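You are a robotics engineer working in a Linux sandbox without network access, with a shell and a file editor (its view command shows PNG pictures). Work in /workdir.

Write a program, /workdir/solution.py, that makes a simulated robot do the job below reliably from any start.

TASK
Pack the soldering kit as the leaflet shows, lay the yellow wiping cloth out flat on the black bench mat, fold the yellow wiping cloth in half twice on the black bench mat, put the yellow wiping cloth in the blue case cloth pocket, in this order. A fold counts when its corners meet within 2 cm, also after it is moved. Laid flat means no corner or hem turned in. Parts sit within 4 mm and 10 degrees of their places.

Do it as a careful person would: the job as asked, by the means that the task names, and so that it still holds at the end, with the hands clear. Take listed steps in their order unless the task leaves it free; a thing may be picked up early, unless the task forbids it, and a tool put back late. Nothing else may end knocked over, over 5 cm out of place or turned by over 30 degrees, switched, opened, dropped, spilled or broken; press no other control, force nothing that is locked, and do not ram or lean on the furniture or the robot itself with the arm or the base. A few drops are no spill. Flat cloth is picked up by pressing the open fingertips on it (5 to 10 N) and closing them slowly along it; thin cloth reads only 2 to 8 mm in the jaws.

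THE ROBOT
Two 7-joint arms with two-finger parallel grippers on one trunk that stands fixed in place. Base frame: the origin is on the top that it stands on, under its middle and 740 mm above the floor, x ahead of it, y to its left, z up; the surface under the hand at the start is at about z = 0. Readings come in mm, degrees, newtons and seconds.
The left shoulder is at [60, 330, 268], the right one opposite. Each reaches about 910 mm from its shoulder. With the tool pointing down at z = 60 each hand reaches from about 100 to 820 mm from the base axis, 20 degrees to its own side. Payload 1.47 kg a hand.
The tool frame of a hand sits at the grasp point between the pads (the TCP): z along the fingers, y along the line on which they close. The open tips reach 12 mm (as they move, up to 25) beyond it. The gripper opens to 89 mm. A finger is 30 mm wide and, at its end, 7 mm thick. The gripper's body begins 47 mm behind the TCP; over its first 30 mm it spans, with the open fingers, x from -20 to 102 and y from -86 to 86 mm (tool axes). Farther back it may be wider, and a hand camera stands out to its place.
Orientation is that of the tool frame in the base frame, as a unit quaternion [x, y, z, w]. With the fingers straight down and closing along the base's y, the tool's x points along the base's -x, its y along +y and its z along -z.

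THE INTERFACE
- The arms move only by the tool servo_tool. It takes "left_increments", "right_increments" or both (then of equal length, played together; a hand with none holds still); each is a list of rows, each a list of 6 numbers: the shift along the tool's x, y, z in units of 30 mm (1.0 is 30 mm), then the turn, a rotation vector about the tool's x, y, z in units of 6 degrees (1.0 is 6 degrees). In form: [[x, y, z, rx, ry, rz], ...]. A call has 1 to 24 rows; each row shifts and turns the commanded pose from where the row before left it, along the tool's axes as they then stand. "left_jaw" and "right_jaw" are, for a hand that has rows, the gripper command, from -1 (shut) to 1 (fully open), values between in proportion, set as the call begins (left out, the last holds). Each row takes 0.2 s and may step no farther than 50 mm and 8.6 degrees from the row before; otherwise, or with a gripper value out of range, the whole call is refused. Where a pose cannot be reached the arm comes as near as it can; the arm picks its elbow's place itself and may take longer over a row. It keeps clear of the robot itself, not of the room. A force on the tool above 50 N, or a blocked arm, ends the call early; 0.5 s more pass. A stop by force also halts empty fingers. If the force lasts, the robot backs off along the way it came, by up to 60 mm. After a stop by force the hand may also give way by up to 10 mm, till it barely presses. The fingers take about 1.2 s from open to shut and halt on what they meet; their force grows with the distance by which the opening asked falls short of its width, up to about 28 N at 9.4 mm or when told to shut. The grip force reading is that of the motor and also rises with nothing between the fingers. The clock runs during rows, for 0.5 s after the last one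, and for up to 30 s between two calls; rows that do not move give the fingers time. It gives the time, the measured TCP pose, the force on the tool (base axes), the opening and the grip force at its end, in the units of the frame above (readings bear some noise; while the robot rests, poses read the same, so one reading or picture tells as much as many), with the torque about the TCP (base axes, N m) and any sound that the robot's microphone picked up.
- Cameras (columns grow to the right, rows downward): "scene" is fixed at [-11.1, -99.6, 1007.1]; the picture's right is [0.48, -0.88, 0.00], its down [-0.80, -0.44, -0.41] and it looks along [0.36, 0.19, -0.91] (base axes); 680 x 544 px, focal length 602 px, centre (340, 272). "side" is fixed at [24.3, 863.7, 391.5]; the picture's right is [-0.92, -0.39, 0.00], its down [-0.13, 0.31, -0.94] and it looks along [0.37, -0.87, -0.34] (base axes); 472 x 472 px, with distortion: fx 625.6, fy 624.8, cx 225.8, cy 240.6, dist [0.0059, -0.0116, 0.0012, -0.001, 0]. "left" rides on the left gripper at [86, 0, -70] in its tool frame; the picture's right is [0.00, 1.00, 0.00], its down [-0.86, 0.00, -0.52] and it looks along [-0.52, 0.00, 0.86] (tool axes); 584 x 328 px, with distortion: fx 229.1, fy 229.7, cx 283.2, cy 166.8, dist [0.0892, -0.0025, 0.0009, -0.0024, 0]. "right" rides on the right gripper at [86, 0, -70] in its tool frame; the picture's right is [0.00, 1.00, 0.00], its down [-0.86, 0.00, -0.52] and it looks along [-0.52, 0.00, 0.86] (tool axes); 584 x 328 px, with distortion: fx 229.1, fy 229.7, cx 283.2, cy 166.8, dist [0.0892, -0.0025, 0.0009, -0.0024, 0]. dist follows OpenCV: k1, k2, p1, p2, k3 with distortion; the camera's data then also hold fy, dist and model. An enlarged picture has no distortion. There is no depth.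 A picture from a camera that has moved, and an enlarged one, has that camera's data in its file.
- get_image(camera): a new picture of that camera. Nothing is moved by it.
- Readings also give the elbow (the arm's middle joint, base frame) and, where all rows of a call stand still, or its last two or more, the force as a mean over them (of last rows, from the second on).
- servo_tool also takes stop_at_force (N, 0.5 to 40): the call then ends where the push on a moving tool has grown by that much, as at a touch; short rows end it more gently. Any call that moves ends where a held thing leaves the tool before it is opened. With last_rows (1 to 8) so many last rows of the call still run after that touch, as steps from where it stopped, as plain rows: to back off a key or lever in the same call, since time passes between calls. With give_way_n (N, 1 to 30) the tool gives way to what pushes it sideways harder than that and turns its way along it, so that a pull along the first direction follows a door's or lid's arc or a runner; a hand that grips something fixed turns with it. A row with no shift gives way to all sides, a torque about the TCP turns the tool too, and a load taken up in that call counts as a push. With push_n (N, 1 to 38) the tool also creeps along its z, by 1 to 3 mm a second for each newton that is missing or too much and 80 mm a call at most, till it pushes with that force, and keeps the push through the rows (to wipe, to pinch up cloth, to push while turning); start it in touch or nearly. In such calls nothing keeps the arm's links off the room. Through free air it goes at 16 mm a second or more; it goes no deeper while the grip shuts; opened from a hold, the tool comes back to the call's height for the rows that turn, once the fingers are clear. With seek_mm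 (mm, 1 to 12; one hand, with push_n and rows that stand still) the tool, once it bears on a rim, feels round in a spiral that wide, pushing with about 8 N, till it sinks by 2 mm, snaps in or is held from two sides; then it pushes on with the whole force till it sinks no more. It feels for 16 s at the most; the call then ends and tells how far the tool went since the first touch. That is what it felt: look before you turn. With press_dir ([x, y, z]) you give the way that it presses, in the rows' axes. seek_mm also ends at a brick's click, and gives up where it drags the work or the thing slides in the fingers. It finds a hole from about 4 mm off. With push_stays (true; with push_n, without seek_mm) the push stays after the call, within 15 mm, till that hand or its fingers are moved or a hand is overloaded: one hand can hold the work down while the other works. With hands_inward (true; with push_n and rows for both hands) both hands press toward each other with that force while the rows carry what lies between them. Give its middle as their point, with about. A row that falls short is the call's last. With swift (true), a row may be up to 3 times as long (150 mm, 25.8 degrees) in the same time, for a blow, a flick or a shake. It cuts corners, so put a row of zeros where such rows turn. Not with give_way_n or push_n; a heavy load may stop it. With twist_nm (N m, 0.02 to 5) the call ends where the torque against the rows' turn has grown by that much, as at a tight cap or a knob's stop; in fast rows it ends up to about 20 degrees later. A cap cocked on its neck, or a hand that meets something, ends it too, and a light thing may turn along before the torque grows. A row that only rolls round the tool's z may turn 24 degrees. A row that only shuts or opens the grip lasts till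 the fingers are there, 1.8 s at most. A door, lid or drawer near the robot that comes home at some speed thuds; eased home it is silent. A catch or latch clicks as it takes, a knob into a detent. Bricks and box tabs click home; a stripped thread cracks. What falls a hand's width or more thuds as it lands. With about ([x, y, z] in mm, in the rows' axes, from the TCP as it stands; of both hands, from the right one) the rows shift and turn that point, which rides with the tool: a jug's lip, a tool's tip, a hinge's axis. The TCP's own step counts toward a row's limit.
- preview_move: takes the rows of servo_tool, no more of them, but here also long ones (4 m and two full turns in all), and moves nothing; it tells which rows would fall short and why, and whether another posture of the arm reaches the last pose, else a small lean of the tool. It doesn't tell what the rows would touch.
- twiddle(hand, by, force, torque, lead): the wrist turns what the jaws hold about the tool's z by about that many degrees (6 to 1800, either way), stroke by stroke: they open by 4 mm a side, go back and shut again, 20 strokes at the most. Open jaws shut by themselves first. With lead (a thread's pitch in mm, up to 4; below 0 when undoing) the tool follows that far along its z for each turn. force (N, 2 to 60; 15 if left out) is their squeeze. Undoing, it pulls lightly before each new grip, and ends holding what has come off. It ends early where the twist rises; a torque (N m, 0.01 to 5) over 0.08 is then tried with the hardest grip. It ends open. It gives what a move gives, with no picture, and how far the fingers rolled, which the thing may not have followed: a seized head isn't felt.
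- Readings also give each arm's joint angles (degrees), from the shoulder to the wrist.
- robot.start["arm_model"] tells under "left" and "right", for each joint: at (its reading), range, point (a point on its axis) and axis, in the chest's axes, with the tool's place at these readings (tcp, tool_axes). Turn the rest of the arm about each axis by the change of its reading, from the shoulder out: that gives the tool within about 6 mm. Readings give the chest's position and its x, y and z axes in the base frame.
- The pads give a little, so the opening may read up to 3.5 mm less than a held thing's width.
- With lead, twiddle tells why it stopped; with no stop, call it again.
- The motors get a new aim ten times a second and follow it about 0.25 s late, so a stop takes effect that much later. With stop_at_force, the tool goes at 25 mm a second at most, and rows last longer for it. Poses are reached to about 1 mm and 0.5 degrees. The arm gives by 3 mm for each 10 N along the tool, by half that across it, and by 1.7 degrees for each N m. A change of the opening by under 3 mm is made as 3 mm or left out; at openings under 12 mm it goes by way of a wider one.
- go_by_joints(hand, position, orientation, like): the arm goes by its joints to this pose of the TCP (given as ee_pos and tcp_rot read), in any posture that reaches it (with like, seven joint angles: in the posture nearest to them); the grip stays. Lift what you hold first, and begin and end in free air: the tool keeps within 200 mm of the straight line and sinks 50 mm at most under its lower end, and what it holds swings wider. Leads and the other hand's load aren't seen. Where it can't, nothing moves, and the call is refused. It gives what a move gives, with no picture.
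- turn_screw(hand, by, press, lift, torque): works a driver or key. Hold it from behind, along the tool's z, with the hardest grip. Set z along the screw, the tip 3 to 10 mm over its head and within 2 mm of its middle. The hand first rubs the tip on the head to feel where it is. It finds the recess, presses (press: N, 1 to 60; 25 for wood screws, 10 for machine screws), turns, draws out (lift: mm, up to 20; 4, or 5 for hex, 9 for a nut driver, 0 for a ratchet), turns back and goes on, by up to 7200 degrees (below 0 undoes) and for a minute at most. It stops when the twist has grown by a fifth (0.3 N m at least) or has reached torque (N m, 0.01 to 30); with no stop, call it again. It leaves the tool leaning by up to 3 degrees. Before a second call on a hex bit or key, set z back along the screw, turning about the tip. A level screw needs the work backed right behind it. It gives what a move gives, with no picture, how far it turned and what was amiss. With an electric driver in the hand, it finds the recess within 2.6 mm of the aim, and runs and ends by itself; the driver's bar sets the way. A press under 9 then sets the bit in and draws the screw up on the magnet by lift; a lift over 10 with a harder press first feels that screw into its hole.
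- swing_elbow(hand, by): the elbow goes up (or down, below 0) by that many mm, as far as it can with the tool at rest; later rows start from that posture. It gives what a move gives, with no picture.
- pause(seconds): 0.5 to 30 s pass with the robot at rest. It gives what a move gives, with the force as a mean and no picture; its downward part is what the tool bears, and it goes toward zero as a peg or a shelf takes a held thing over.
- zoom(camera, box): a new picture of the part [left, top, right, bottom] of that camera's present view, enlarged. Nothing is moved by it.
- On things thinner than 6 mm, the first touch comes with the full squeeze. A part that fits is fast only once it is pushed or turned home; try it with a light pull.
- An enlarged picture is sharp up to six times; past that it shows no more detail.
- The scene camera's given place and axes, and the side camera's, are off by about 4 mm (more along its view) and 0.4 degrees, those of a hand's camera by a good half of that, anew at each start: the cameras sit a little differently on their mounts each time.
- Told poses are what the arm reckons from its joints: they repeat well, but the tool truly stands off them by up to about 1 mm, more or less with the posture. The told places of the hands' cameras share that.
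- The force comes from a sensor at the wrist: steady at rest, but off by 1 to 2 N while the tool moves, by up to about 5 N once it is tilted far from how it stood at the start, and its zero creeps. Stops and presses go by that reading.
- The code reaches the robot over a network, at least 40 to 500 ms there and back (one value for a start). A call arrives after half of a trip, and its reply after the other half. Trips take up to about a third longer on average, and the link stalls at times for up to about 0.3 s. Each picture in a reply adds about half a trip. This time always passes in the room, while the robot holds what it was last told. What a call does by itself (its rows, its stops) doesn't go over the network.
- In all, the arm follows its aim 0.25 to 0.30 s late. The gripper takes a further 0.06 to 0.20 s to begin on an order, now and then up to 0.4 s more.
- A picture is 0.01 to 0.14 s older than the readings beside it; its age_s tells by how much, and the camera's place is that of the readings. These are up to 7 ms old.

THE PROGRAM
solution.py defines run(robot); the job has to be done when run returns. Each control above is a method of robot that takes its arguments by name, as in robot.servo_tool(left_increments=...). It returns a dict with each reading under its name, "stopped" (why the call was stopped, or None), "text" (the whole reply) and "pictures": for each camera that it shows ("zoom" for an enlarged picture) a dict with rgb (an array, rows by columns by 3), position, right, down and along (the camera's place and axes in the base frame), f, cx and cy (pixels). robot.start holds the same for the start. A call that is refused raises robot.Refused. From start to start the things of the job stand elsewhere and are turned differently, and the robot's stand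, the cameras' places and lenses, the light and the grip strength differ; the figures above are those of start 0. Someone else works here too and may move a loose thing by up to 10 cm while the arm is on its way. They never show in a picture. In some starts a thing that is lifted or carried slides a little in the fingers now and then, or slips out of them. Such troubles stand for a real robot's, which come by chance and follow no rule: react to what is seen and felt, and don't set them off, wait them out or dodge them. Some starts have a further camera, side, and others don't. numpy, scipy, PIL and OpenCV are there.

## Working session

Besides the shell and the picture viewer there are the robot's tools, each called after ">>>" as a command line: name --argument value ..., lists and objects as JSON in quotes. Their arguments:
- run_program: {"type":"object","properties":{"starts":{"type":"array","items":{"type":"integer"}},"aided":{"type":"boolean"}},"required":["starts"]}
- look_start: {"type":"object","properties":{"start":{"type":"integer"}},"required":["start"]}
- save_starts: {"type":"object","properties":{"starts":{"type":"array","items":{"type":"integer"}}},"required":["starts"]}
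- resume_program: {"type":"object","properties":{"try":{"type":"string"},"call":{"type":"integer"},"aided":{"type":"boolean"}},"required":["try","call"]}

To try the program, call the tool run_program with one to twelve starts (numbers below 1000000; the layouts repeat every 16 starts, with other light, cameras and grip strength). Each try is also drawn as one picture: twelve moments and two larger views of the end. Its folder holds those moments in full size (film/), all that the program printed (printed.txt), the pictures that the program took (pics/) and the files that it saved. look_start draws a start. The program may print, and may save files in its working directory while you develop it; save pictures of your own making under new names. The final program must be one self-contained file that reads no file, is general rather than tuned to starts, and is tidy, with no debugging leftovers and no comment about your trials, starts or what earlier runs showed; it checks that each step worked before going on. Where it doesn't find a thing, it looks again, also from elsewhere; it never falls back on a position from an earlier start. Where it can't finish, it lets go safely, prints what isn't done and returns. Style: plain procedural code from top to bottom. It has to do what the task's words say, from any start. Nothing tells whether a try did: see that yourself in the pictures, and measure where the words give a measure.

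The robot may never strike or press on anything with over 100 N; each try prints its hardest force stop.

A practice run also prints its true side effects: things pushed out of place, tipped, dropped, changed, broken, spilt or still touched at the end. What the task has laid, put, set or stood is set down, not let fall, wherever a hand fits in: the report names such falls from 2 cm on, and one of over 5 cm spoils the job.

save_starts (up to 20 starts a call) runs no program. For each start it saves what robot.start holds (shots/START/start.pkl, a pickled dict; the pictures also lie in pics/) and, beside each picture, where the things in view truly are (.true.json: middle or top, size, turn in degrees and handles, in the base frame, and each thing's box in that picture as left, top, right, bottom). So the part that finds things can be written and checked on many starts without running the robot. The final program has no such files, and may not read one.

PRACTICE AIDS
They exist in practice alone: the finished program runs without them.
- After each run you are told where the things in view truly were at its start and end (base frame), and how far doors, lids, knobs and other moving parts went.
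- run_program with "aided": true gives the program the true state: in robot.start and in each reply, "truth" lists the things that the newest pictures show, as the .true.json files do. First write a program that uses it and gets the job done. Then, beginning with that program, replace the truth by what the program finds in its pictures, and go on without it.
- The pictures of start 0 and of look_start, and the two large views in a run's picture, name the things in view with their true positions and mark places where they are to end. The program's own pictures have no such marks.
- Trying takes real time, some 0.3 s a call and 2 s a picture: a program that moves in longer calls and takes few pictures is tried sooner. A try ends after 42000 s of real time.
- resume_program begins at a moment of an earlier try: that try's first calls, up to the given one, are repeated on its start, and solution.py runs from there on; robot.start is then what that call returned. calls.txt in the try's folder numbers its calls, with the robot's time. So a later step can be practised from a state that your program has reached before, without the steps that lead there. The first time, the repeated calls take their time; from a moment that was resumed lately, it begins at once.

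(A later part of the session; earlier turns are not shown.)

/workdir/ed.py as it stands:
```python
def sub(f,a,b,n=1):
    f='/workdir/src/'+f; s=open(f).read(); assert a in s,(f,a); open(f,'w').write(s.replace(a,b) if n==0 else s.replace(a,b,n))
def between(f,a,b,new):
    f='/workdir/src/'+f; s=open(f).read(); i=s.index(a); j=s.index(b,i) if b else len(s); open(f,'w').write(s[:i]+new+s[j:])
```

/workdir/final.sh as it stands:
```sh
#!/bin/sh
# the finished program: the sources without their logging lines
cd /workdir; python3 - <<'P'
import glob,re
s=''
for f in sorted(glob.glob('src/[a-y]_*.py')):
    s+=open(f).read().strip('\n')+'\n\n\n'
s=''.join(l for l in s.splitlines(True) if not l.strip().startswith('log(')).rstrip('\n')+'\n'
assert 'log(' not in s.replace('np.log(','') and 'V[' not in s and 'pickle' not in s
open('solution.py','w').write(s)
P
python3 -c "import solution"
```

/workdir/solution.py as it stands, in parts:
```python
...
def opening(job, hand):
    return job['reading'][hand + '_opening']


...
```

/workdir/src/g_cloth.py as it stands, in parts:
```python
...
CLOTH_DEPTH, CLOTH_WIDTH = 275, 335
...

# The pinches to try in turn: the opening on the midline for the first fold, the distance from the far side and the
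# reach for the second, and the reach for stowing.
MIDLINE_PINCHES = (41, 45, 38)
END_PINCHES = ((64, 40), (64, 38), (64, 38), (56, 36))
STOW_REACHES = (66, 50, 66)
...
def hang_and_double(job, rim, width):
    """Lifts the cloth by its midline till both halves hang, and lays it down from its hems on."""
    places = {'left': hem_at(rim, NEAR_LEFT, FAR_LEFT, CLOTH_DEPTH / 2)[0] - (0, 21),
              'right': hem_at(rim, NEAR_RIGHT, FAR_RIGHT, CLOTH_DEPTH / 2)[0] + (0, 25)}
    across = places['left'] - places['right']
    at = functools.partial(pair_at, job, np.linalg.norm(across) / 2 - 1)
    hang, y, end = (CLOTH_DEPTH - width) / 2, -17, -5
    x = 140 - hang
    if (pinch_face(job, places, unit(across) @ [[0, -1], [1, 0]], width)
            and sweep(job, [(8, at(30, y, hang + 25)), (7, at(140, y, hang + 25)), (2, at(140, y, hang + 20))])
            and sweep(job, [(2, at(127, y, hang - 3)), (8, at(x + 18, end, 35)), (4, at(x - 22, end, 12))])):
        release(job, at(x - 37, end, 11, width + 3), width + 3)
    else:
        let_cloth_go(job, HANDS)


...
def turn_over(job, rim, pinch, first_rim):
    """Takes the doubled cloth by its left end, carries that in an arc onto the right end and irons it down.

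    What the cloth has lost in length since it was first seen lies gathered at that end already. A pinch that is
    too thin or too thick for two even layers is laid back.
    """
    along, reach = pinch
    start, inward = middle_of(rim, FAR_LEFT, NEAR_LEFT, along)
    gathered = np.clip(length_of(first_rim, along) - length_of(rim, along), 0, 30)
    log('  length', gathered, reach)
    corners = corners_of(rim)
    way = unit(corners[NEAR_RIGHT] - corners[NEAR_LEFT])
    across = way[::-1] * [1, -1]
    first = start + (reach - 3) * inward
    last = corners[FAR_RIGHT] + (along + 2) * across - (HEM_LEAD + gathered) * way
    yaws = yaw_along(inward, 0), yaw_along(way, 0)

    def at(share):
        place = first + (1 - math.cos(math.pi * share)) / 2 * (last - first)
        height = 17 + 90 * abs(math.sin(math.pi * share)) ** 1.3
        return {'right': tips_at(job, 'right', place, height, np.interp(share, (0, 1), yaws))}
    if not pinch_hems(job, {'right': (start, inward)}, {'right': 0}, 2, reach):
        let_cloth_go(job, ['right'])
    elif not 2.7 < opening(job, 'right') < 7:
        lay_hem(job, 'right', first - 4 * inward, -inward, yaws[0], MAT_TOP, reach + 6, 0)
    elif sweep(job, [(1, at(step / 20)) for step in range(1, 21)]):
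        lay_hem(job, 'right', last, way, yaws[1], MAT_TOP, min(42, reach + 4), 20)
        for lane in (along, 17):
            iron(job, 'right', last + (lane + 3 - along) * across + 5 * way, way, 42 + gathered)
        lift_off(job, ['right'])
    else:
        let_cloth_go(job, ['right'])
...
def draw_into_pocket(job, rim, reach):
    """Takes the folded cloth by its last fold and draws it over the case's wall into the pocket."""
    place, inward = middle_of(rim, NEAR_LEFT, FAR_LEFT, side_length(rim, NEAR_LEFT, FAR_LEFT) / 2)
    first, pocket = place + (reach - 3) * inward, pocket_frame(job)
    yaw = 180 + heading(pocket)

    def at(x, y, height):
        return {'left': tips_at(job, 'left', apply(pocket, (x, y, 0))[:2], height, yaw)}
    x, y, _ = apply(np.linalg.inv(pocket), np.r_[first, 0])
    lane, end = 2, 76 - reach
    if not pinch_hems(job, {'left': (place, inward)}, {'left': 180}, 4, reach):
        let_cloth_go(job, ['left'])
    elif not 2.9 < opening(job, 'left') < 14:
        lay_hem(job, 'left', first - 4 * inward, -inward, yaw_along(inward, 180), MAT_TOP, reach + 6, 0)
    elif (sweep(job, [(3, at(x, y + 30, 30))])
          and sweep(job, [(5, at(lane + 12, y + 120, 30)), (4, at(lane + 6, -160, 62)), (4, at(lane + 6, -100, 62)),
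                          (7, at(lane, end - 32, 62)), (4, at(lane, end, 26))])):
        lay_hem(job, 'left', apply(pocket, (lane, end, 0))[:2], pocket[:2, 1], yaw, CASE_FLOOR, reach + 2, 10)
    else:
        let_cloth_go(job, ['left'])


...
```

```bash
cd /workdir && cat t70.py && ls runs/062_start5165 runs/062_start5165/pics | tail -30 && cat runs/062_start5165/printed.txt | tail -5 && tail -150 runs/062_start5165/calls.txt | awk '{print $2}' | uniq -c | head -40; cat f16.py f18.py
```

```text
# last scene zooms of runs: t70.py RUN index(-1 last) starts
import sys,glob,os,json,cv2,numpy as np
run,idx=sys.argv[1],int(sys.argv[2]); ims=[]
for s in sys.argv[3:]:
    d='runs/%s_start%s'%(run,s)
    pics=sorted(glob.glob(d+'/pics/*.png'),key=lambda f:int(os.path.basename(f).split('_')[0]))
    z=[b for a,b in zip(pics,pics[1:]) if a.endswith('scene.png') and b.endswith('zoom.png')]
    im=cv2.imread(z[idx]); im=cv2.resize(im,(480,384),interpolation=cv2.INTER_AREA); cv2.putText(im,s,(3,14),0,.5,(255,255,255),1); ims.append(im)
while len(ims)%3: ims.append(0*ims[0])
cv2.imwrite('v/m.png',np.vstack([np.hstack(ims[i:i+3]) for i in range(0,len(ims),3)]))
311_zoom.json
311_zoom.png
323_scene.json
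323_scene.png
324_zoom.json
324_zoom.png
335_scene.json
335_scene.png
336_zoom.json
336_zoom.png
362_scene.json
362_scene.png
363_zoom.json
363_zoom.png
387_scene.json
387_scene.png
388_zoom.json
388_zoom.png
409_scene.json
409_scene.png
410_zoom.json
410_zoom.png
462_scene.json
462_scene.png
463_zoom.json
463_zoom.png
493_scene.json
493_scene.png
494_zoom.json
494_zoom.png
Not done: putting the cloth in its pocket (the cloth is in the pocket, but its corners have come apart).
      1 582.3
      1 583.5
      1 584.6
      1 585.8
      1 587.0
      1 588.5
      1 590.1
      1 591.6
      1 593.1
      1 594.9
      1 596.6
      1 598.0
      1 599.2
      1 604.8
      1 609.4
      1 611.0
      1 613.8
      1 615.0
      1 616.1
      1 617.3
      1 618.5
      1 622.1
      1 622.3
      1 622.9
      1 624.5
      1 628.9
      1 630.7
      1 631.9
      1 633.1
      1 634.3
      1 635.5
      1 637.1
      1 638.6
      1 640.1
      1 641.8
      1 643.6
      1 645.3
      1 646.7
      1 647.9
      1 652.1
# corners relative to B after fold 2 and in the pocket, with the largest distances: f16.py RUNS
import sys,glob,re,numpy as np,itertools
def T(l): return np.array(eval(l.split('T ',1)[1].rsplit(' ',1)[0]))
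def sp(c): return max(np.linalg.norm(a-b) for a,b in itertools.combinations(c,2))
f=lambda c:' '.join('%s %3d %3d %2d'%(n,*(c[i]-c[1])) for n,i in zip('ACD',(0,2,3)))
for run in sys.argv[1:]:
  for d in sorted(glob.glob('runs/%s_start*'%run)):
    L=open(d+'/log.txt').read().split('\n')
    F=[k for k,l in enumerate(L) if 'FOLDED' in l]
    if len(F)<2: print(d[-4:],'--',[l[-60:] for l in L if 'NOT DONE' in l]); continue
    two=T([l for l in L[:F[1]] if '] cloth ' in l][-1]); end=T([l for l in L if '] cloth ' in l][-1])
    v=eval(L[0].split('V ',1)[1]) if ' V {' in L[0] else {}
    print(d[-4:],v.get('END_GRIPS',[[64]])[0][0],v.get('STOW_REACHES',[66])[0],'| mat',f(two),'B',two[1][:2],'= %2.0f'%sp(two),'| end',f(end),'B',end[1],'= %2.0f (%2.0f)'%(sp(end),sp(end[:,:2])),'DONE' if any('] DONE' in l for l in L) else 'no')
# fold-2 pinches: along, openings, A and D after fold 1
import sys,glob,re,numpy as np
def T(l): return np.array(eval(l.split('T ',1)[1].rsplit(' ',1)[0]))
rows=[]
for run in sys.argv[1:]:
  for d in sorted(glob.glob('runs/%s_start*'%run)):
    L=open(d+'/log.txt').read().split('\n')
    F=[k for k,l in enumerate(L) if 'FOLDED' in l]
    if not F: continue
    v=eval(L[0].split('V ',1)[1]); al=v.get('along2',v.get('END_GRIPS',[[64]])[0][0])
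    cl=[l for l in L[:F[0]] if '] cloth ' in l]; one=T(cl[-1]); vis=np.array(eval(cl[-1].split('cloth ')[1].split(']] ')[0]+']]'))
    seg=L[F[0]:F[1] if len(F)>1 else None]
    o=[re.search(r'\(([\d.]+)',l).group(1) for l in seg if 'pinched' in l]
    ld=[l for l in seg if ' loads ' in l][0].split('loads ')[1]
    rows.append((al,d[5:8],d[-4:],'A',*one[0],'D',*one[3],'vis',*vis[3],*vis[0],'|',' '.join(o),'|',' '.join(ld.split()[3:9])))
for r in sorted(rows,key=lambda r:r[0]): print(*r)
```

```bash
cd /workdir && python3 - <<'E'
import glob,os,cv2,numpy as np
d='runs/062_start5165'
pics=sorted(glob.glob(d+'/pics/*.png'),key=lambda f:int(os.path.basename(f).split('_')[0]))
z=[b for a,b in zip(pics,pics[1:]) if a.endswith('scene.png') and b.endswith('zoom.png')]
ims=[]
for f in z[-6:]:
    im=cv2.resize(cv2.imread(f),(480,384),interpolation=cv2.INTER_AREA); cv2.putText(im,os.path.basename(f),(3,14),0,.5,(255,255,255),1); ims.append(im)
cv2.imwrite('v/m.png',np.vstack([np.hstack(ims[i:i+3]) for i in range(0,len(ims),3)]))
for d in sorted(glob.glob('runs/062_start*')):
    pics=sorted(glob.glob(d+'/pics/*.png'),key=lambda f:int(os.path.basename(f).split('_')[0]))
    z=[int(os.path.basename(b).split('_')[0]) for a,b in zip(pics,pics[1:]) if a.endswith('scene.png') and b.endswith('zoom.png')]
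    print(d[-4:],np.diff(z[-7:]))
E
python3 f16.py 060 061 2>/dev/null | cut -c1-170; python3 f18.py 060 061 | cut -c1-150
```

```text
5008 [27 15 25 22 51 34]
5026 [12 27 15 25 49 31]
5043 [27 14 15 23 48 31]
5060 [13 27 14 25 48 32]
5077 [13 27 15 25 50 31]
5094 [12 27 15 25 49 31]
5112 [295  12  27  25  49  32]
5130 [12 12 27 26 51 31]
5147 [12 28 26 22 51 31]
5165 [12 27 25 22 53 31]
5182 [307  13  28  25  49  31]
5199 [12 27 14 25 49 31]
4232 64 66 | mat A   2  -6  8 C   7  -5  1 D  -2 -10  6 B [ 120 -167] = 12 | end A   7   0  9 C   6   1  0 D  -1  -5  5 B [170 247   5] = 11 ( 9) DONE
4252 64 66 | mat A   2  -8  7 C   5  -3  1 D   6 -11  6 B [ 125 -165] = 14 | end A  29  20 -13 C  25  22 -22 D  31  18 -17 B [149 224  27] = 40 (36) DONE
4270 -- ['[1701 595.2 #326] NOT DONE the solder reel is not packed']
4287 64 66 | mat A   3  -1  9 C   7   1  1 D   3  -4  3 B [ 122 -171] = 10 | end A   6   7 10 C   4   1  1 D   0   2  3 B [160 232   5] = 14 ( 9) DONE
4291 64 66 | mat A   2  -2  9 C   4  -6  1 D   3  -6  7 B [ 123 -165] = 10 | end A   7   4 11 C   4  -3  2 D   2  -2  4 B [164 246   5] = 14 ( 8) DONE
4315 64 66 | mat A  -2  -4 10 C  17   6  0 D   0 -16  6 B [ 117 -170] = 28 | end A   7   3 14 C  15   6  0 D   2 -10  6 B [162 243   5] = 21 (21) DONE
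4320 64 66 | mat A   2   1 14 C  11   1  0 D  -4 -11 11 B [ 122 -165] = 22 | end A   2   6 15 C   9   2  0 D  -2  -6 13 B [171 240   5] = 19 (14) DONE
4341 64 66 | mat A   1  -6  8 C   5  -1  1 D   1  -8  6 B [ 122 -171] = 10 | end A  28  18 -12 C  26  18 -23 D  26  16 -17 B [155 224  28] = 39 (33) DONE
4354 64 66 | mat A   1  -7 10 C   7  -3  1 D  -2 -12  4 B [ 121 -166] = 13 | end A   3 -11 10 C   5  -3  1 D  -3 -13  4 B [169 257   5] = 15 (13) DONE
4374 64 66 | mat A   8  -7  9 C  10  -5  0 D   3 -10  6 B [ 117 -169] = 14 | end A  26  21 10 C  21  13 -1 D  17  13  5 B [160 228   6] = 35 (33) DONE
4394 -- ['[3299 1219.9 #731] NOT DONE the solder reel is not packed']
4413 64 66 | mat A -13 -12 13 C   2 -11  0 D   1 -13 10 B [ 119 -160] = 22 | end A  -2   2 13 C   5   1  1 D   5   0  7 B [159 247   5] = 14 ( 7) DONE
4416 64 66 | mat A   5  -5  8 C   7  -7  1 D   4  -6  6 B [ 121 -165] = 11 | end A   7   2  9 C   5  -4  1 D   3   2  6 B [165 242   5] = 12 ( 7) DONE
4433 72 66 | mat A   4  -4  9 C   4  -2  2 D   2  -5  6 B [ 125 -168] = 11 | end A   7  -5  9 C   4  -2  2 D   4  -5  6 B [167 250   5] = 12 ( 9) DONE
4451 64 50 | mat A   0  -8  6 C   4  -3  1 D  -3  -8  4 B [ 122 -167] = 10 | end A   7   2  7 C   4   1  0 D  -2  -1  5 B [169 245   5] = 10 ( 9) DONE
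4469 64 66 | mat A   3  -3  9 C   6  -1  1 D  -1  -8  4 B [ 123 -168] = 10 | end A   5  -8 11 C   5  -2  2 D  -1 -11  4 B [165 251   5] = 14 (11) DONE
4486 72 66 | mat A   8  12 14 C   8   4  0 D   4  -4  8 B [ 121 -167] = 20 | end A  24  25 11 C   8   1  0 D   9  -3  8 B [171 246   5] = 36 (35) DONE
4503 64 50 | mat A   4   0 10 C   8  -1  1 D   0  -4  9 B [ 122 -166] = 12 | end A  14   7  9 C   6   1  1 D  -2  -4  8 B [167 246   5] = 19 (19) DONE
4520 64 66 | mat A   4 -14  8 C   8  -6  1 D   2 -15  4 B [ 120 -167] = 17 | end A   7  -9 12 C   6  -1  1 D   4  -8  5 B [170 258   5] = 17 (11) DONE
4537 72 66 | mat A -11 332  0 C  16  13  2 D -13 346  9 B [ 122 -165] = 346 | end A -11 332  0 C  16  13  2 D -13 346  9 B [ 122 -165    3] = 346 (346) no
4555 64 50 | mat A  -2  -4 11 C   4  -4  1 D  -2  -6  9 B [ 121 -169] = 12 | end A   2   1  9 C   3  -1  2 D  -3  -3  6 B [173 249   5] =  9 ( 6) DONE
4572 64 66 | mat A   5  -6 10 C   6  -4  1 D  -2 -10  6 B [ 122 -165] = 13 | end A   6 -10 11 C   4  -2  2 D  -2 -10  5 B [162 251   5] = 16 (12) DONE
4590 72 66 | mat A   1  -7  8 C   5  -5  1 D   1  -8  7 B [ 122 -166] = 11 | end A   3  -9 10 C   3  -4  2 D   1  -8  8 B [159 252   5] = 14 ( 9) DONE
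4607 64 50 | mat A   2  -1 12 C   8   1  0 D   3  -6  6 B [ 120 -171] = 14 | end A   4   3 12 C   3   0  2 D  -2  -1  5 B [165 240   5] = 13 ( 7) DONE
45 060 4232 A 116 169 3 D 114 164 5 vis 116 170 -15 161 | 6.1 | 40:4/1 32:5/2 26:1/4 16:6/2 11:6/2 6:8/1
45 060 4287 A 119 167 3 D 120 164 4 vis 120 167 -9 161 | 5.9 | 41:2/4 34:4/2 24:4/3 18:4/3 12:5/2 6:8/4
45 060 4320 A 120 170 3 D 114 165 5 vis 120 168 1 163 | 10.5 3.2 | 40:3/2 31:4/2 24:2/4 18:2/6 12:5/3 10:4/5
45 060 4374 A 120 167 3 D 119 163 5 vis 119 167 -13 158 | 5.9 | 40:6/2 32:1/5 26:4/4 19:6/2 12:6/1 6:11/-2
58 060 4252 A 106 173 3 D 110 166 3 vis 108 173 -9 164 | 6.4 | 40:3/4 31:6/3 23:1/6 18:-1/8 10:4/3 7:0/7
58 060 4291 A 119 170 3 D 120 165 7 vis 119 169 0 165 | 5.5 | 40:2/2 33:3/3 25:5/2 18:6/-1 11:3/4 6:14/-6
58 060 4315 A 119 167 3 D 120 165 5 vis 120 167 -13 161 | 4.1 | 40:3/3 32:4/4 24:3/4 18:3/3 12:2/6 6:9/1
58 060 4341 A 119 167 3 D 120 163 4 vis 120 168 -11 162 | 6.0 | 40:7/-0 33:1/4 24:4/5 17:5/2 11:5/1 6:9/0
58 060 4413 A 106 175 3 D 118 164 3 vis 122 162 -5 166 | 3.2 | 39:2/3 32:6/2 26:2/4 19:5/2 12:3/5 3:9/1
64 061 4416 A 120 170 3 D 120 165 7 vis 122 170 -12 162 | 6.3 | 40:6/1 32:2/3 25:3/4 18:2/5 11:3/6 6:10/-0
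64 061 4451 A 119 169 3 D 118 165 5 vis 119 169 -11 160 | 6.0 | 40:4/2 31:3/2 26:4/3 16:2/5 11:-1/8 6:-1/9
64 061 4469 A 119 169 3 D 118 166 5 vis 120 170 -8 161 | 6.4 | 40:2/4 32:5/2 22:3/3 18:2/5 11:-0/9 6:2/8
64 061 4503 A 122 169 3 D 121 162 5 vis 122 168 -9 162 | 8.4 7.9 3.3 | 40:6/0 33:2/2 23:5/2 18:2/4 15:3/6 8:3/5
64 061 4520 A 121 168 3 D 121 163 6 vis 121 168 -10 159 | 3.0 | 40:5/1 30:6/1 24:-1/6 16:4/3 12:2/5 3:4/3
64 061 4555 A 118 168 3 D 119 165 4 vis 120 167 -12 161 | 5.6 | 40:7/2 33:2/4 24:3/5 17:6/3 10:4/2 6:11/-2
64 061 4572 A 120 170 3 D 117 166 5 vis 120 169 -12 160 | 5.3 | 40:2/2 33:2/4 23:5/3 18:2/4 10:4/3 6:8/1
64 061 4607 A 117 164 3 D 117 166 5 vis 120 166 -13 161 | 5.9 | 40:3/3 33:4/2 23:4/4 17:2/5 11:3/4 6:3/6
70 060 4354 A 119 169 3 D 114 163 9 vis 119 169 -11 159 | 5.6 | 40:3/2 31:4/3 26:2/5 18:4/2 12:4/4 6:7/2
72 061 4433 A 119 169 3 D 119 164 5 vis 120 170 -9 162 | 5.2 | 40:3/3 31:5/1 25:0/5 18:4/4 10:3/6 6:5/2
72 061 4486 A 120 171 3 D 120 166 5 vis 121 168 -10 163 | 8.1 3.1 | 40:3/3 32:6/1 26:3/2 19:1/6 12:1/6 9:2/6
72 061 4537 A 118 169 3 D 118 165 5 vis 119 169 0 163 | 9.5 7.5 7.5 7.5 | 40:3/2 33:2/5 25:4/4 18:7/1 12:3/4 10:-2/11
72 061 4590 A 116 169 3 D 119 163 3 vis 117 168 -12 160 | 5.6 | 39:3/2 33:1/4 25:4/4 18:4/4 12:2/5 6:7/2
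```

View /workdir/v/m.png

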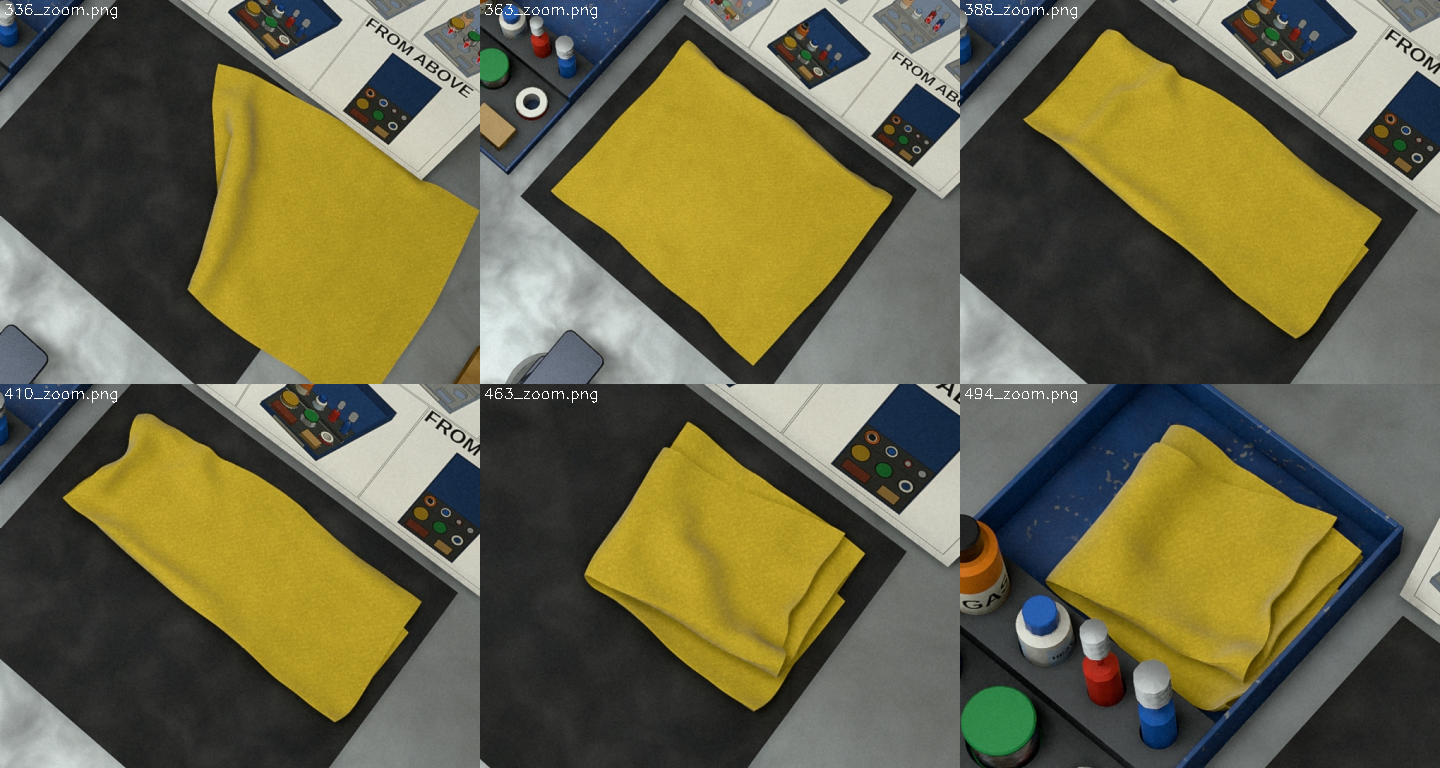

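```bash
cd /workdir && ls runs/062_start5147 && cat > f19.py <<'E'
# fold 1: flat corners, pinch openings, offsets of top to bottom; fold-2 openings
import sys,glob,re,numpy as np
def T(l): return np.array(eval(l.split('T ',1)[1].rsplit(' ',1)[0]))
for run in sys.argv[1:]:
  for d in sorted(glob.glob('runs/%s_start*'%run)):
    try: L=open(d+'/log.txt').read().split('\n')
    except: continue
    F=[k for k,l in enumerate(L) if 'FOLDED' in l]
    if not F: continue
    C=[k for k,l in enumerate(L[:F[0]]) if '] cloth ' in l]
    flat,one=T(L[C[-2]]),T(L[C[-1]]); vis=np.array(eval(L[C[-2]].split('cloth ')[1].split(']] ')[0]+']]'))
    o1=[re.findall(r'\(([\d.]+)',l) for l in L[C[-2]:C[-1]] if 'pinched' in l]
    ns=sum(' shut ' in l for l in L[C[-2]:C[-1]])
    o=[re.search(r'\(([\d.]+)',l).group(1) for l in L[F[0]:F[1] if len(F)>1 else None] if 'pinched' in l]
    print(d[6:8],d[-4:],'flat A%4d %3d B%4d %4d C%4d %4d D%4d %3d'%tuple(flat[:,:2].ravel()),'vis',*(vis-flat[:,:2])[:2,0],'|',ns,*o1[-1],'| D-A %3d %3d C-B %3d %3d'%(*(one[3]-one[0])[:2],*(one[2]-one[1])[:2]),'|',L[F[0]].split('FOLDED')[1][:16].strip(),'|',*o)
E
python3 f19.py 058 059 060 061
```

```text
calls.txt
film
film.png
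pics
printed.txt
solution.py
58 3851 flat A-142 158 B-136 -175 C 138 -170 D 134 163 vis 0 0 | 1 2.4 2.4 | D-A   0  -6 C-B   1  -5 | [340.  134.1 34 | 4.9
58 3861 flat A-139 156 B-135 -180 C 140 -171 D 135 161 vis 1 -1 | 1 2.5 2.5 | D-A   0  -4 C-B   5  -4 | [336.  136.  34 | 5.5
58 3875 flat A-137 175 B-134 -159 C 140 -166 D 140 163 vis 1 1 | 1 2.2 2.2 | D-A  -1  -9 C-B   2  -9 | [335.  135.  34 | 6.7
58 3900 flat A-139 163 B-138 -166 C 136 -171 D 137 164 vis 2 1 | 1 2.3 2.3 | D-A  -1  -7 C-B   6  -6 | [335.  136.  34 | 5.3
58 3919 flat A-137 163 B-137 -162 C 140 -170 D 139 163 vis 1 0 | 1 2.4 2.4 | D-A  -1  -4 C-B   4  -7 | [339.  137.1 34 | 2.4 3.3
58 3928 flat A-134 171 B-136 -153 C 139 -165 D 138 166 vis 2 0 | 1 2.5 2.5 | D-A   1  -6 C-B   3 -11 | [338.2 136.  34 | 8.5 8.5 3.2
58 3937 flat A-138 161 B-135 -175 C 139 -169 D 136 164 vis 1 0 | 1 2.3 2.3 | D-A   2  -6 C-B   3  -3 | [334.  134.  34 | 4.8
58 3956 flat A-138 163 B-136 -168 C 139 -167 D 137 164 vis 1 0 | 1 2.3 2.3 | D-A  -1  -4 C-B   3  -5 | [337.  135.  34 | 5.6
58 3978 flat A-132 158 B-135 -178 C 141 -171 D 136 159 vis 3 0 | 1 2.4 2.4 | D-A  -1  -2 C-B   6   1 | [333.  133.  33 | 5.9
58 3998 flat A-137 166 B-137 -156 C 135 -169 D 139 165 vis 2 0 | 1 2.5 2.5 | D-A   1  -6 C-B   7  -8 | [338.  136.  34 | 5.0
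58 4000 flat A-137 162 B-136 -172 C 141 -171 D 139 163 vis 2 0 | 2 2.3 2.3 | D-A   1  -5 C-B   2  -5 | [337.  137.  34 | 3.2
58 4018 flat A-136 162 B-135 -173 C 142 -170 D 139 164 vis 3 2 | 1 2.4 2.4 | D-A   0  -4 C-B   5  -4 | [338.  136.  34 | 5.5
59 4032 flat A-137 168 B-136 -165 C 138 -167 D 139 167 vis -1 -2 | 1 2.6 2.6 | D-A   5  -3 C-B   2  -5 | [339. 136. 338. | 9.0 3.8
59 4049 flat A-138 166 B-136 -166 C 142 -168 D 138 164 vis 2 0 | 1 2.4 2.4 | D-A   2  -3 C-B   3  -5 | [340.  135.1 34 | 5.4
59 4066 flat A-138 168 B-136 -153 C 138 -167 D 138 166 vis 2 0 | 1 2.5 2.5 | D-A  -2  -4 C-B   2  -9 | [336.2 137.  34 | 3.2
59 4083 flat A-137 166 B-136 -158 C 138 -168 D 139 165 vis 4 1 | 1 2.3 2.3 | D-A   0  -6 C-B   2  -6 | [335.  139.  34 | 4.8
59 4100 flat A-137 161 B-135 -170 C 142 -169 D 138 164 vis 2 0 | 1 2.5 2.5 | D-A   0  -5 C-B   3  -5 | [337.  135.  34 | 5.5
59 4117 flat A-143 152 B-137 -181 C 140 -170 D 129 162 vis 1 0 | 1 2.4 2.4 | D-A   1  -2 C-B   4  -2 | [337.  136.1 33 | 5.5
59 4134 flat A-138 162 B-134 -168 C 143 -170 D 138 162 vis 2 2 | 1 2.5 2.5 | D-A   1  -7 C-B   3  -7 | [336.1 137.  34 | 4.7
59 4151 flat A-138 166 B-130 -161 C 147 -158 D 137 174 vis 1 1 | 1 2.4 2.4 | D-A   3 -22 C-B   4  -6 | [340.  137.1 34 | 5.3
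59 4169 flat A-136 167 B-136 -164 C 141 -167 D 139 167 vis 3 1 | 1 2.3 2.3 | D-A   2  -5 C-B   2  -5 | [336.  137.  34 | 5.5
59 4186 flat A-140 164 B-135 -158 C 142 -167 D 137 166 vis 2 -1 | 1 2.6 2.6 | D-A   0  -4 C-B   2  -8 | [336.  137.  34 | 5.1
59 4203 flat A-136 165 B-137 -158 C 139 -169 D 141 165 vis 0 -2 | 1 2.5 2.5 | D-A  -1  -5 C-B   6  -7 | [336.  136.  34 | 5.2
59 4221 flat A-137 168 B-136 -163 C 137 -168 D 138 166 vis 2 0 | 1 2.3 2.3 | D-A   7  -2 C-B   2  -6 | [337. 136. 340. | 7.3 3.1
60 4232 flat A-137 162 B-134 -161 C 140 -169 D 138 163 vis 0 0 | 1 2.4 2.4 | D-A  -2  -5 C-B   4  -7 | [334.  134.  34 | 6.1
60 4252 flat A-129 161 B-132 -169 C 145 -171 D 144 161 vis 1 0 | 1 2.5 2.5 | D-A   4  -7 C-B   2  -5 | [344.  138.2 34 | 6.4
60 4287 flat A-143 147 B-132 -186 C 145 -170 D 130 159 vis 2 0 | 1 2.4 2.4 | D-A   1  -3 C-B   4  -2 | [334.  135.  34 | 5.9
60 4291 flat A-136 162 B-135 -162 C 142 -172 D 141 163 vis 3 0 | 1 2.3 2.3 | D-A   1  -5 C-B   2  -8 | [338.3 140.  34 | 5.5
60 4315 flat A-142 152 B-134 -181 C 141 -170 D 133 161 vis 1 0 | 1 2.4 2.4 | D-A   1  -2 C-B   9  -2 | [337.  135.1 33 | 4.1
60 4320 flat A-137 166 B-137 -156 C 136 -167 D 140 164 vis 0 -1 | 1 2.4 2.4 | D-A  -6  -5 C-B   3  -7 | [339.2 135.  34 | 10.5 3.2
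60 4341 flat A-143 152 B-133 -183 C 141 -172 D 132 160 vis 2 -1 | 1 2.4 2.4 | D-A   1  -4 C-B   5  -2 | [339.  135.1 34 | 6.0
60 4354 flat A-139 162 B-136 -162 C 137 -169 D 137 163 vis 1 -1 | 1 2.4 2.4 | D-A  -5  -6 C-B   3  -7 | [334.  132.  34 | 5.6
60 4374 flat A-137 161 B-134 -164 C 141 -169 D 139 164 vis 0 -1 | 1 2.3 2.3 | D-A  -1  -4 C-B   9  -5 | [335.  135.  34 | 5.9
60 4413 flat A-137 164 B-136 -159 C 142 -170 D 139 165 vis 3 2 | 1 2.4 2.4 | D-A  12 -11 C-B   2 -12 | [343.1 136.1 33 | 3.2
61 4416 flat A-138 162 B-135 -162 C 140 -168 D 139 164 vis 1 0 | 1 2.4 2.4 | D-A   0  -5 C-B   6  -7 | [155.1 345. ] | 6.3
61 4433 flat A-138 159 B-135 -172 C 143 -170 D 137 163 vis 1 0 | 1 2.4 2.4 | D-A   0  -5 C-B   3  -5 | [147.8 345.1] | 5.2
61 4451 flat A-134 164 B-136 -160 C 137 -169 D 138 166 vis 2 1 | 1 2.4 2.4 | D-A  -1  -4 C-B   1  -5 | [149. 343.] | 6.0
61 4469 flat A-142 153 B-136 -181 C 141 -171 D 132 161 vis 3 2 | 1 2.4 2.4 | D-A  -1  -3 C-B   4  -3 | [147.5 344.6] | 6.4
61 4486 flat A-137 168 B-135 -167 C 137 -168 D 139 168 vis 2 0 | 1 2.5 2.5 | D-A   0  -5 C-B   2  -5 | [148. 347.] | 8.1 3.1
61 4503 flat A-134 166 B-136 -157 C 142 -168 D 141 165 vis 1 1 | 1 2.4 2.4 | D-A  -1  -7 C-B   3  -7 | [150.6 343.5] | 8.4 7.9 3.3
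61 4520 flat A-138 166 B-135 -157 C 140 -166 D 138 164 vis 2 0 | 1 2.3 2.3 | D-A   0  -5 C-B   6  -7 | [150.2 344.1] | 3.0
61 4537 flat A-139 160 B-135 -164 C 141 -170 D 138 162 vis 1 -1 | 1 2.5 2.5 | D-A   0  -4 C-B   4  -8 | [149.9 347.2] | 9.5 7.5 7.5 7.5
61 4555 flat A-142 155 B-134 -177 C 140 -169 D 133 162 vis 1 1 | 1 2.4 2.4 | D-A   1  -3 C-B   3  -4 | [149.6 345.7] | 5.6
61 4572 flat A-128 169 B-136 -152 C 141 -169 D 141 164 vis 1 -1 | 1 2.4 2.4 | D-A  -3  -4 C-B   4  -5 | [150.6 343.8] | 5.3
61 4590 flat A-137 162 B-135 -160 C 141 -169 D 140 166 vis 2 1 | 1 2.3 2.3 | D-A   3  -6 C-B   3  -6 | [149.7 344. ] | 5.6
61 4607 flat A-136 152 B-133 -180 C 144 -172 D 135 160 vis 2 1 | 1 2.4 2.4 | D-A   0   2 C-B   6  -1 | [149.3 341.6] | 5.9
```

```bash
cd /workdir && python3 - <<'E'
import glob,re,numpy as np
def T(l): return np.array(eval(l.split('T ',1)[1].rsplit(' ',1)[0]))
for run in ('052','060','061'):
  for d in sorted(glob.glob('runs/%s_start*'%run)):
    try: L=open(d+'/log.txt').read().split('\n')
    except Exception as e: print(d,'no log'); continue
    v=eval(L[0].split('V ',1)[1]) if ' V {' in L[0] else {}
    out=[]
    for l in L:
        if '] cloth ' in l and ' T ' in l:
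            try: t=T(l)
            except: continue
            if abs(t[0,0]+137)<20 and abs(t[3,0]-137)<20 and t[3,1]>130: out.append('A%d B%d D%d'%(t[0,1],t[1,1],t[3,1]))
        if ' drag ' in l and out: out.append(l.split('drag')[1].strip()[:22])
    print(d[5:8],d[-4:],v.get('dy'),*out)
E
grep -n "dy" bak/solution_052.py 2>/dev/null | head; ls bak | tail -20
```

```text
052 2880 0 A160 B-152 D163 left [  0.4 -33. ] Non A160 B-160 D163 left [  0.3 -26. ] Non A157 B-179 D163
052 2899 0 A165 B-151 D165 left [ -0.4 -26. ] Non A165 B-156 D165
052 2917 -12 A163 B-154 D164 left [ -0.1 -28. ] Non A154 B-180 D162
052 2939 -12 A161 B-159 D162 left [  0. -24.] None A152 B-182 D159
052 2959 0 A152 B-148 D164 left [  0.1 -41. ] Non A146 B-188 D159
052 2968 0 A151 B-158 D144 left [-2.1 47.7] None A160 B-157 D192 left [  2.2 -24.7] Non A160 B-161 D192
052 2989 -12 A155 B-155 D161 left [ -0.3 -32. ] Non A155 B-172 D161
052 3006 0 A157 B-152 D163 left [ -0.7 -33.9] Non A159 B-166 D163
052 3010 -12 A152 B-151 D150 left [  0.7 -42. ] Non A152 B-166 D150 left [-0.8 26.9] None A151 B-163 D180 left [  1.2 -28.7] Non A153 B-171 D180
052 3031 0 A153 B-153 D161 left [  0.2 -37. ] Non A153 B-168 D161 left [  0.2 -23. ] Non A153 B-171 D161
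052 3049 -12 A166 B-156 D165
052 3066 0 A144 B-155 D161 left [  0.4 -44. ] Non A144 B-172 D161 left [  0.3 -27. ] Non A144 B-177 D162
060 4232 None A162 B-161 D163
060 4252 None A160 B-157 D161 left [ -0.3 -27. ] Non A161 B-169 D161
060 4270 None
060 4287 None A158 B-160 D162 left [  0.2 -26. ] Non A147 B-186 D159
060 4291 None A162 B-157 D163 left [ -0.1 -24. ] Non A162 B-162 D163
060 4315 None A160 B-156 D164 left [  0.1 -27. ] Non A152 B-181 D161
060 4320 None A166 B-156 D164
060 4341 None A160 B-152 D162 left [ -0.1 -31. ] Non A152 B-183 D160
060 4354 None A162 B-162 D163
060 4374 None A161 B-141 D164 left [  0.3 -42. ] Non A161 B-164 D164
060 4394 None
060 4413 None A164 B-159 D165
061 4416 None A162 B-162 D164
061 4433 None A159 B-160 D163 left [  0.2 -25. ] Non A159 B-172 D163
061 4451 None A164 B-154 D166 left [ -0.3 -26. ] Non A164 B-160 D166
061 4469 None A162 B-158 D165 left [ -0.2 -25. ] Non A153 B-181 D161
061 4486 None A167 B-151 D168 left [  0. -25.] None A168 B-167 D168
061 4503 None A166 B-157 D165
061 4520 None A166 B-157 D164
061 4537 None A160 B-164 D162
061 4555 None A165 B-156 D163 left [  0.1 -23. ] Non A155 B-177 D162
061 4572 None A169 B-152 D164
061 4590 None A162 B-160 D166
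061 4607 None A160 B-154 D162 left [ -0.5 -27.9] Non A152 B-180 D160
src_037
src_038
src_040
src_041
src_042
src_048
src_049
src_051
src_052
src_054
src_054b
src_055
src_056
src_057
src_058
src_059
src_060
src_060b
src_061
src_062
```

```bash
cd /workdir && cat f11.py | head -30; python3 f11.py 051 052 054 055 056 057 2>&1 | cut -c1-130 | head -75
```

```text
import sys,re,glob,numpy as np
def T(l):
    return np.array(eval(l.split('T ',1)[1].rsplit(' ',1)[0])) if 'T [[' in l else None
rows=[]
for run in sys.argv[1:]:
  for d in sorted(glob.glob('runs/%s_start*'%run)):
    try: L=open(d+'/log.txt').read().split('\n')
    except: continue
    v=eval(L[0].split(' V ')[1])
    F=[k for k,l in enumerate(L) if 'FOLDED' in l]
    if not F: continue
    last=None;cur=None;n=0
    for l in L[F[0]-1:(F[1] if len(F)>1 else None)]:
        t=l.split('] ',1)[-1].strip()
        if t.startswith('cloth'):
            last=T(t)
            if cur is not None: cur['after']=last; rows.append(cur); cur=None
        elif t.startswith('length'):
            n+=1; cur=dict(d=d[5:].replace('start',''),n=n,g=float(t.split()[-2]),r=float(t.split()[-1]),before=last,al=v.get('along2') or 60,o=-1,up=None,held=False)
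        elif cur is not None and t.startswith('pinched'): cur['o']=float(re.search(r'\(([\d.]+)',t).group(1))
        elif cur is not None and t.startswith('up '): cur['up']=T(t)
        elif cur is not None and t.startswith('held'): cur['held']=True
rows=[r for r in rows if r['before'] is not None]
for r in sorted(rows,key=lambda r:(r['n']>1,(r['before'][1]-r['before'][2])[1])):
    b=r['before'];a=r['after']
    print(r['d'],'n%d al%d r%d g%d'%(r['n'],r['al'],r['r'],r['g']),'B-C %3d %3d z%2d/%2d'%(*(b[1]-b[2])[:2],b[1][2],b[2][2]),'o%4.1f'%r['o'],
      '' if r['up'] is None else 'up z%d/%d'%(r['up'][1][2],r['up'][2][2]), 'C-B %3d %3d z%2d/%2d B-A %d %d'%(*(a[2]-a[1])[:2],a[1][2],a[2][2],*(a[1]-a[0])[:2]) if r['held'] else '')
054_3118 n1 al100 r40 g0 B-C  18 -11 z 5/13 o 5.5 up z6/17 C-B  90 -71 z 9/10 B-A 19 -1
055_3434 n1 al86 r37 g0 B-C  15  -7 z 5/16 o 6.4 up z5/16 C-B  74 -46 z12/16 B-A 18 3
051_2814 n1 al60 r54 g0 B-C  21  -6 z12/11 o 4.4 up z19/35 C-B -18  18 z38/32 B-A 15 -35
054_3201 n1 al100 r45 g0 B-C  16  -5 z 5/14 o 4.5 up z6/17 C-B  97 -64 z 5/15 B-A 21 17
055_3452 n1 al80 r40 g0 B-C  20  -5 z 7/12 o 4.9 up z19/19 C-B -23 -11 z12/ 7 B-A 28 9
054_3155 n1 al86 r45 g0 B-C  -2  -4 z 5/ 4 o 7.5 up z3/3 
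055_3297 n1 al86 r37 g0 B-C  14  -4 z 8/13 o 5.5 up z11/16 C-B -14 -12 z 9/12 B-A 23 12
051_2767 n1 al60 r30 g0 B-C -16   0 z23/21 o 5.6 up z3/13 C-B  18  -9 z 5/16 B-A -2 12
054_3183 n1 al100 r40 g0 B-C  -2   0 z 7/ 5 o 5.2 up z22/18 C-B   3  -8 z 7/10 B-A 8 -4
052_2917 n1 al60 r36 g0 B-C  -9   1 z 4/ 3 o 4.8 up z15/9 C-B  11 -12 z14/21 B-A 0 -1
055_3315 n1 al80 r40 g0 B-C  17   1 z 6/13 o 4.5 up z12/18 C-B -21  -4 z18/10 B-A 6 -4
051_2874 n1 al60 r36 g0 B-C  -4   2 z 7/ 6 o 5.2 up z17/9 C-B   2 -12 z 9/20 B-A 4 14
052_2939 n1 al60 r36 g0 B-C  -1   2 z 7/ 6 o 5.6 up z35/8 C-B   0 -11 z11/17 B-A 2 2
052_2989 n1 al60 r36 g0 B-C  -2   3 z 5/ 3 o 5.9 up z31/4 C-B   2 -12 z 8/23 B-A 1 -2
054_3083 n1 al100 r45 g0 B-C  -3   3 z 7/ 5 o 3.2 up z5/3 C-B  22 -36 z31/34 B-A 84 -46
054_3141 n1 al100 r45 g0 B-C  -2   3 z 9/ 7 o11.2 up z3/3 
051_2688 n1 al60 r30 g0 B-C  -5   4 z11/ 9 o10.4 up z4/3 
051_2818 n1 al60 r36 g0 B-C  -4   4 z10/ 9 o 5.1 up z33/7 C-B   2 -10 z 9/17 B-A 3 10
056_3553 n1 al82 r40 g0 B-C  21   4 z 6/14 o 6.0 up z20/19 C-B -23  -4 z14/ 8 B-A 33 0
051_2839 n1 al60 r30 g0 B-C  -1   5 z 5/ 5 o 2.3 up z38/30 
052_3010 n1 al60 r36 g0 B-C  -3   5 z 4/ 3 o 3.2 up z37/13 C-B   2 -11 z15/31 B-A -1 -12
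051_2725 n1 al60 r42 g0 B-C -25   6 z 3/ 6 o 5.3 up z25/15 C-B  22 -15 z15/24 B-A 2 5
051_2797 n1 al60 r42 g0 B-C  -3   6 z 9/ 7 o 4.3 up z49/33 
052_2959 n1 al60 r36 g0 B-C  -2   6 z 6/ 5 o 5.2 up z44/3 C-B   0  -6 z 6/18 B-A 4 -5
055_3400 n1 al80 r37 g0 B-C  -4   6 z12/ 9 o 5.5 up z21/15 C-B   7  -6 z 7/11 B-A 0 2
057_3727 n1 al74 r40 g0 B-C  -3   6 z 9/ 8 o 3.3 up z10/7 C-B   6 -13 z 6/ 3 B-A -18 26
052_2880 n1 al60 r36 g0 B-C  -2   7 z 6/ 5 o 8.8 up z55/5 
052_2968 n1 al60 r36 g0 B-C  -4   7 z 7/ 9 o 3.1 up z39/11 C-B   2  -4 z 7/15 B-A 0 -1
052_3031 n1 al60 r36 g0 B-C  -2   7 z 5/ 3 o 8.8 up z43/3 
052_3066 n1 al60 r36 g0 B-C  -3   7 z 5/ 3 o 3.2 up z41/13 C-B   1  -5 z 9/18 B-A 4 -2
054_3220 n1 al92 r45 g0 B-C  -4   7 z10/ 8 o-1.0  
055_3332 n1 al80 r37 g0 B-C  -3   7 z11/ 9 o 9.6 up z18/16 
055_3366 n1 al86 r37 g0 B-C  -5   7 z 5/ 5 o 9.6 up z9/8 
055_3383 n1 al80 r40 g0 B-C  -6   7 z10/ 5 o 5.6 up z22/17 C-B   8  -6 z 9/12 B-A -2 -1
055_3417 n1 al86 r40 g0 B-C  -4   7 z14/ 9 o 4.8 up z20/17 C-B   3  -6 z 6/11 B-A -2 1
057_3744 n1 al82 r40 g0 B-C  11   7 z 5/13 o 3.2 up z7/13 C-B  -6 -14 z 8/11 B-A -9 44
051_2776 n1 al60 r36 g0 B-C  -2   8 z 7/ 7 o 3.2 up z37/14 C-B   2  -3 z 9/14 B-A 2 11
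052_3006 n1 al60 r36 g0 B-C  -2   8 z10/ 8 o10.5 up z51/20 
054_3101 n1 al86 r45 g0 B-C  -2   8 z 8/ 7 o 4.8 up z26/19 C-B   3  -5 z 8/ 9 B-A 0 -13
054_3192 n1 al92 r40 g0 B-C  -2   8 z 7/ 6 o 4.8 up z32/13 C-B   4  -3 z 7/ 8 B-A -2 -6
054_3238 n1 al108 r45 g0 B-C  -3   8 z10/ 8 o11.7 up z4/3 
055_3266 n1 al80 r37 g0 B-C  -3   8 z12/10 o 4.8 up z34/19 C-B  -1  -5 z 3/11 B-A 14 4
057_3685 n1 al82 r40 g0 B-C  -3   8 z10/ 7 o10.9 up z21/18 
057_3783 n1 al82 r40 g0 B-C  -4   8 z 9/ 7 o11.2 up z37/23 
054_3260 n1 al92 r40 g0 B-C  -2   9 z 7/ 5 o 5.3 up z44/10 C-B   6  -5 z 8/17 B-A 5 -9
055_3349 n1 al86 r40 g0 B-C  -5   9 z11/ 6 o 3.2 up z24/14 C-B   9   3 z 5/ 7 B-A -7 -4
056_3626 n1 al82 r40 g0 B-C  -2   9 z 9/ 7 o 9.9 up z36/17 
057_3801 n1 al82 r37 g0 B-C  -3   9 z10/ 8 o 2.8 up z10/7 C-B   6 -15 z10/ 7 B-A -37 40
057_3830 n1 al82 r40 g0 B-C  -3   9 z 9/ 6 o10.4 up z35/16 
051_2857 n1 al60 r42 g0 B-C  -4  10 z13/11 o10.8 up z49/26 
055_3280 n1 al86 r40 g0 B-C  -5  10 z11/ 7 o 4.4 up z21/15 C-B   4  -3 z 5/10 B-A 8 9
056_3536 n1 al82 r40 g0 B-C  -2  10 z10/ 8 o 9.6 up z35/16 
056_3644 n1 al82 r40 g0 B-C  -3  10 z 9/ 8 o-1.0  
057_3660 n1 al82 r40 g0 B-C  -4  10 z 9/ 7 o 3.1 up z9/6 C-B  11 -24 z 8/ 5 B-A -27 29
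057_3667 n1 al82 r40 g0 B-C  -3  10 z 9/ 6 o 2.9 up z10/7 C-B   3 -14 z 9/ 5 B-A -14 25
052_2899 n1 al60 r36 g0 B-C  -3  11 z11/ 9 o 3.2 up z40/16 C-B   3  -2 z 7/17 B-A 4 4
056_3483 n1 al82 r40 g0 B-C  -1  11 z 9/ 8 o 9.9 up z38/20 
056_3501 n1 al82 r40 g0 B-C  -2  12 z10/ 8 o 9.9 up z19/16 
056_3518 n1 al82 r40 g0 B-C  -2  12 z 9/ 6 o 5.1 up z15/12 C-B  -1  -7 z 6/15 B-A 17 6
057_3707 n1 al82 r37 g0 B-C  -1  12 z 9/ 8 o 2.8 up z11/8 C-B   2 -20 z10/ 8 B-A -17 39
052_3049 n1 al60 r36 g0 B-C  -3  13 z11/ 9 o 5.5 up z12/6 C-B  -1  -7 z 8/18 B-A 2 -8
056_3458 n1 al82 r40 g0 B-C  -3  13 z10/ 8 o10.4 up z41/18 
057_3736 n1 al82 r40 g0 B-C  -3  13 z11/ 9 o 3.2 up z22/13 C-B   4  -5 z 8/15 B-A 0 -5
057_3762 n1 al82 r40 g0 B-C  -2  13 z10/ 8 o 2.9 up z11/8 C-B   7 -24 z12/ 8 B-A -18 41
056_3589 n1 al82 r40 g0 B-C  -2  14 z 9/ 6 o 5.2 up z29/24 C-B   3  -6 z 6/10 B-A 11 3
057_3821 n1 al74 r40 g0 B-C  -2  14 z11/ 9 o 2.6 up z11/9 
056_3571 n1 al82 r40 g0 B-C  -2  16 z11/ 9 o 8.3 up z41/14 
056_3535 n1 al82 r40 g0 B-C -22  17 z 4/ 4 o 3.3 up z38/11 C-B  25  -4 z 5/21 B-A 6 3
056_3608 n1 al82 r40 g0 B-C  -2  17 z13/11 o 9.0 up z45/18 
054_3220 n2 al92 r38 g12 B-C   3 -15 z 6/ 6 o 2.9 up z28/9 C-B  28 -66 z 6/26 B-A 76 -59
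054_3155 n2 al86 r38 g8 B-C   1 -11 z 4/ 3 o 3.3 up z3/3 C-B   1 -19 z 4/ 8 B-A -8 -5
056_3644 n2 al82 r38 g1 B-C   2  -7 z 7/ 6 o 2.4 up z27/11 
056_3644 n3 al82 r52 g9 B-C   5  -6 z 7/ 7 o 3.5 up z28/16 C-B  -6 -15 z 7/10 B-A 21 3
051_2688 n2 al60 r36 g4 B-C  -5  -5 z 4/ 3 o 3.2 up z13/11 C-B   7  -8 z 6/ 9 B-A -7 0
051_2839 n2 al60 r36 g4 B-C   3  -2 z10/ 9 o 9.2 up z25/3 
```

```bash
cd /workdir && python3 - <<'E'
from ed import *
f='src/g_cloth.py'
import os
if not os.path.exists(f): raise SystemExit
s=open(f).read()
def rep(a,b):
    global s
    assert s.count(a)==1,(a,s.count(a)); s=s.replace(a,b)
rep("hang, y, end = (CLOTH_DEPTH - width) / 2, -17, -5","hang, y, end = (CLOTH_DEPTH - width) / 2, -23, -1")
rep("lane, end = 2, 76 - reach","lane, end = 2, 84 - reach")
rep("""# The pinches to try in turn: the opening on the midline for the first fold, the distance from the far side and the
# reach for the second, and the reach for stowing.""","""# The pinches to try in turn: the opening on the midline for the first fold; the distance from the far side, the
# reach and the greatest thickness for the second; and the reach for stowing.""")
rep("END_PINCHES = ((64, 40), (64, 38), (64, 38), (56, 36))","END_PINCHES = ((64, 40, 7), (64, 38, 7), (64, 38, 9), (56, 36, 12))")
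rep("    along, reach = pinch\n","    along, reach, thickest = pinch\n")
rep("elif not 2.7 < opening(job, 'right') < 7:","elif not 2.7 < opening(job, 'right') < thickest:")
open(f,'w').write(s)
E
./final.sh && python3 mock.py 14 2>&1 | tail -3; cp solution.py bak/solution_063.py; cp -r src bak/src_063
```

```text
Not done: putting the cloth in its pocket (the cloth is not in the pocket).
14 ok, sim 605
```

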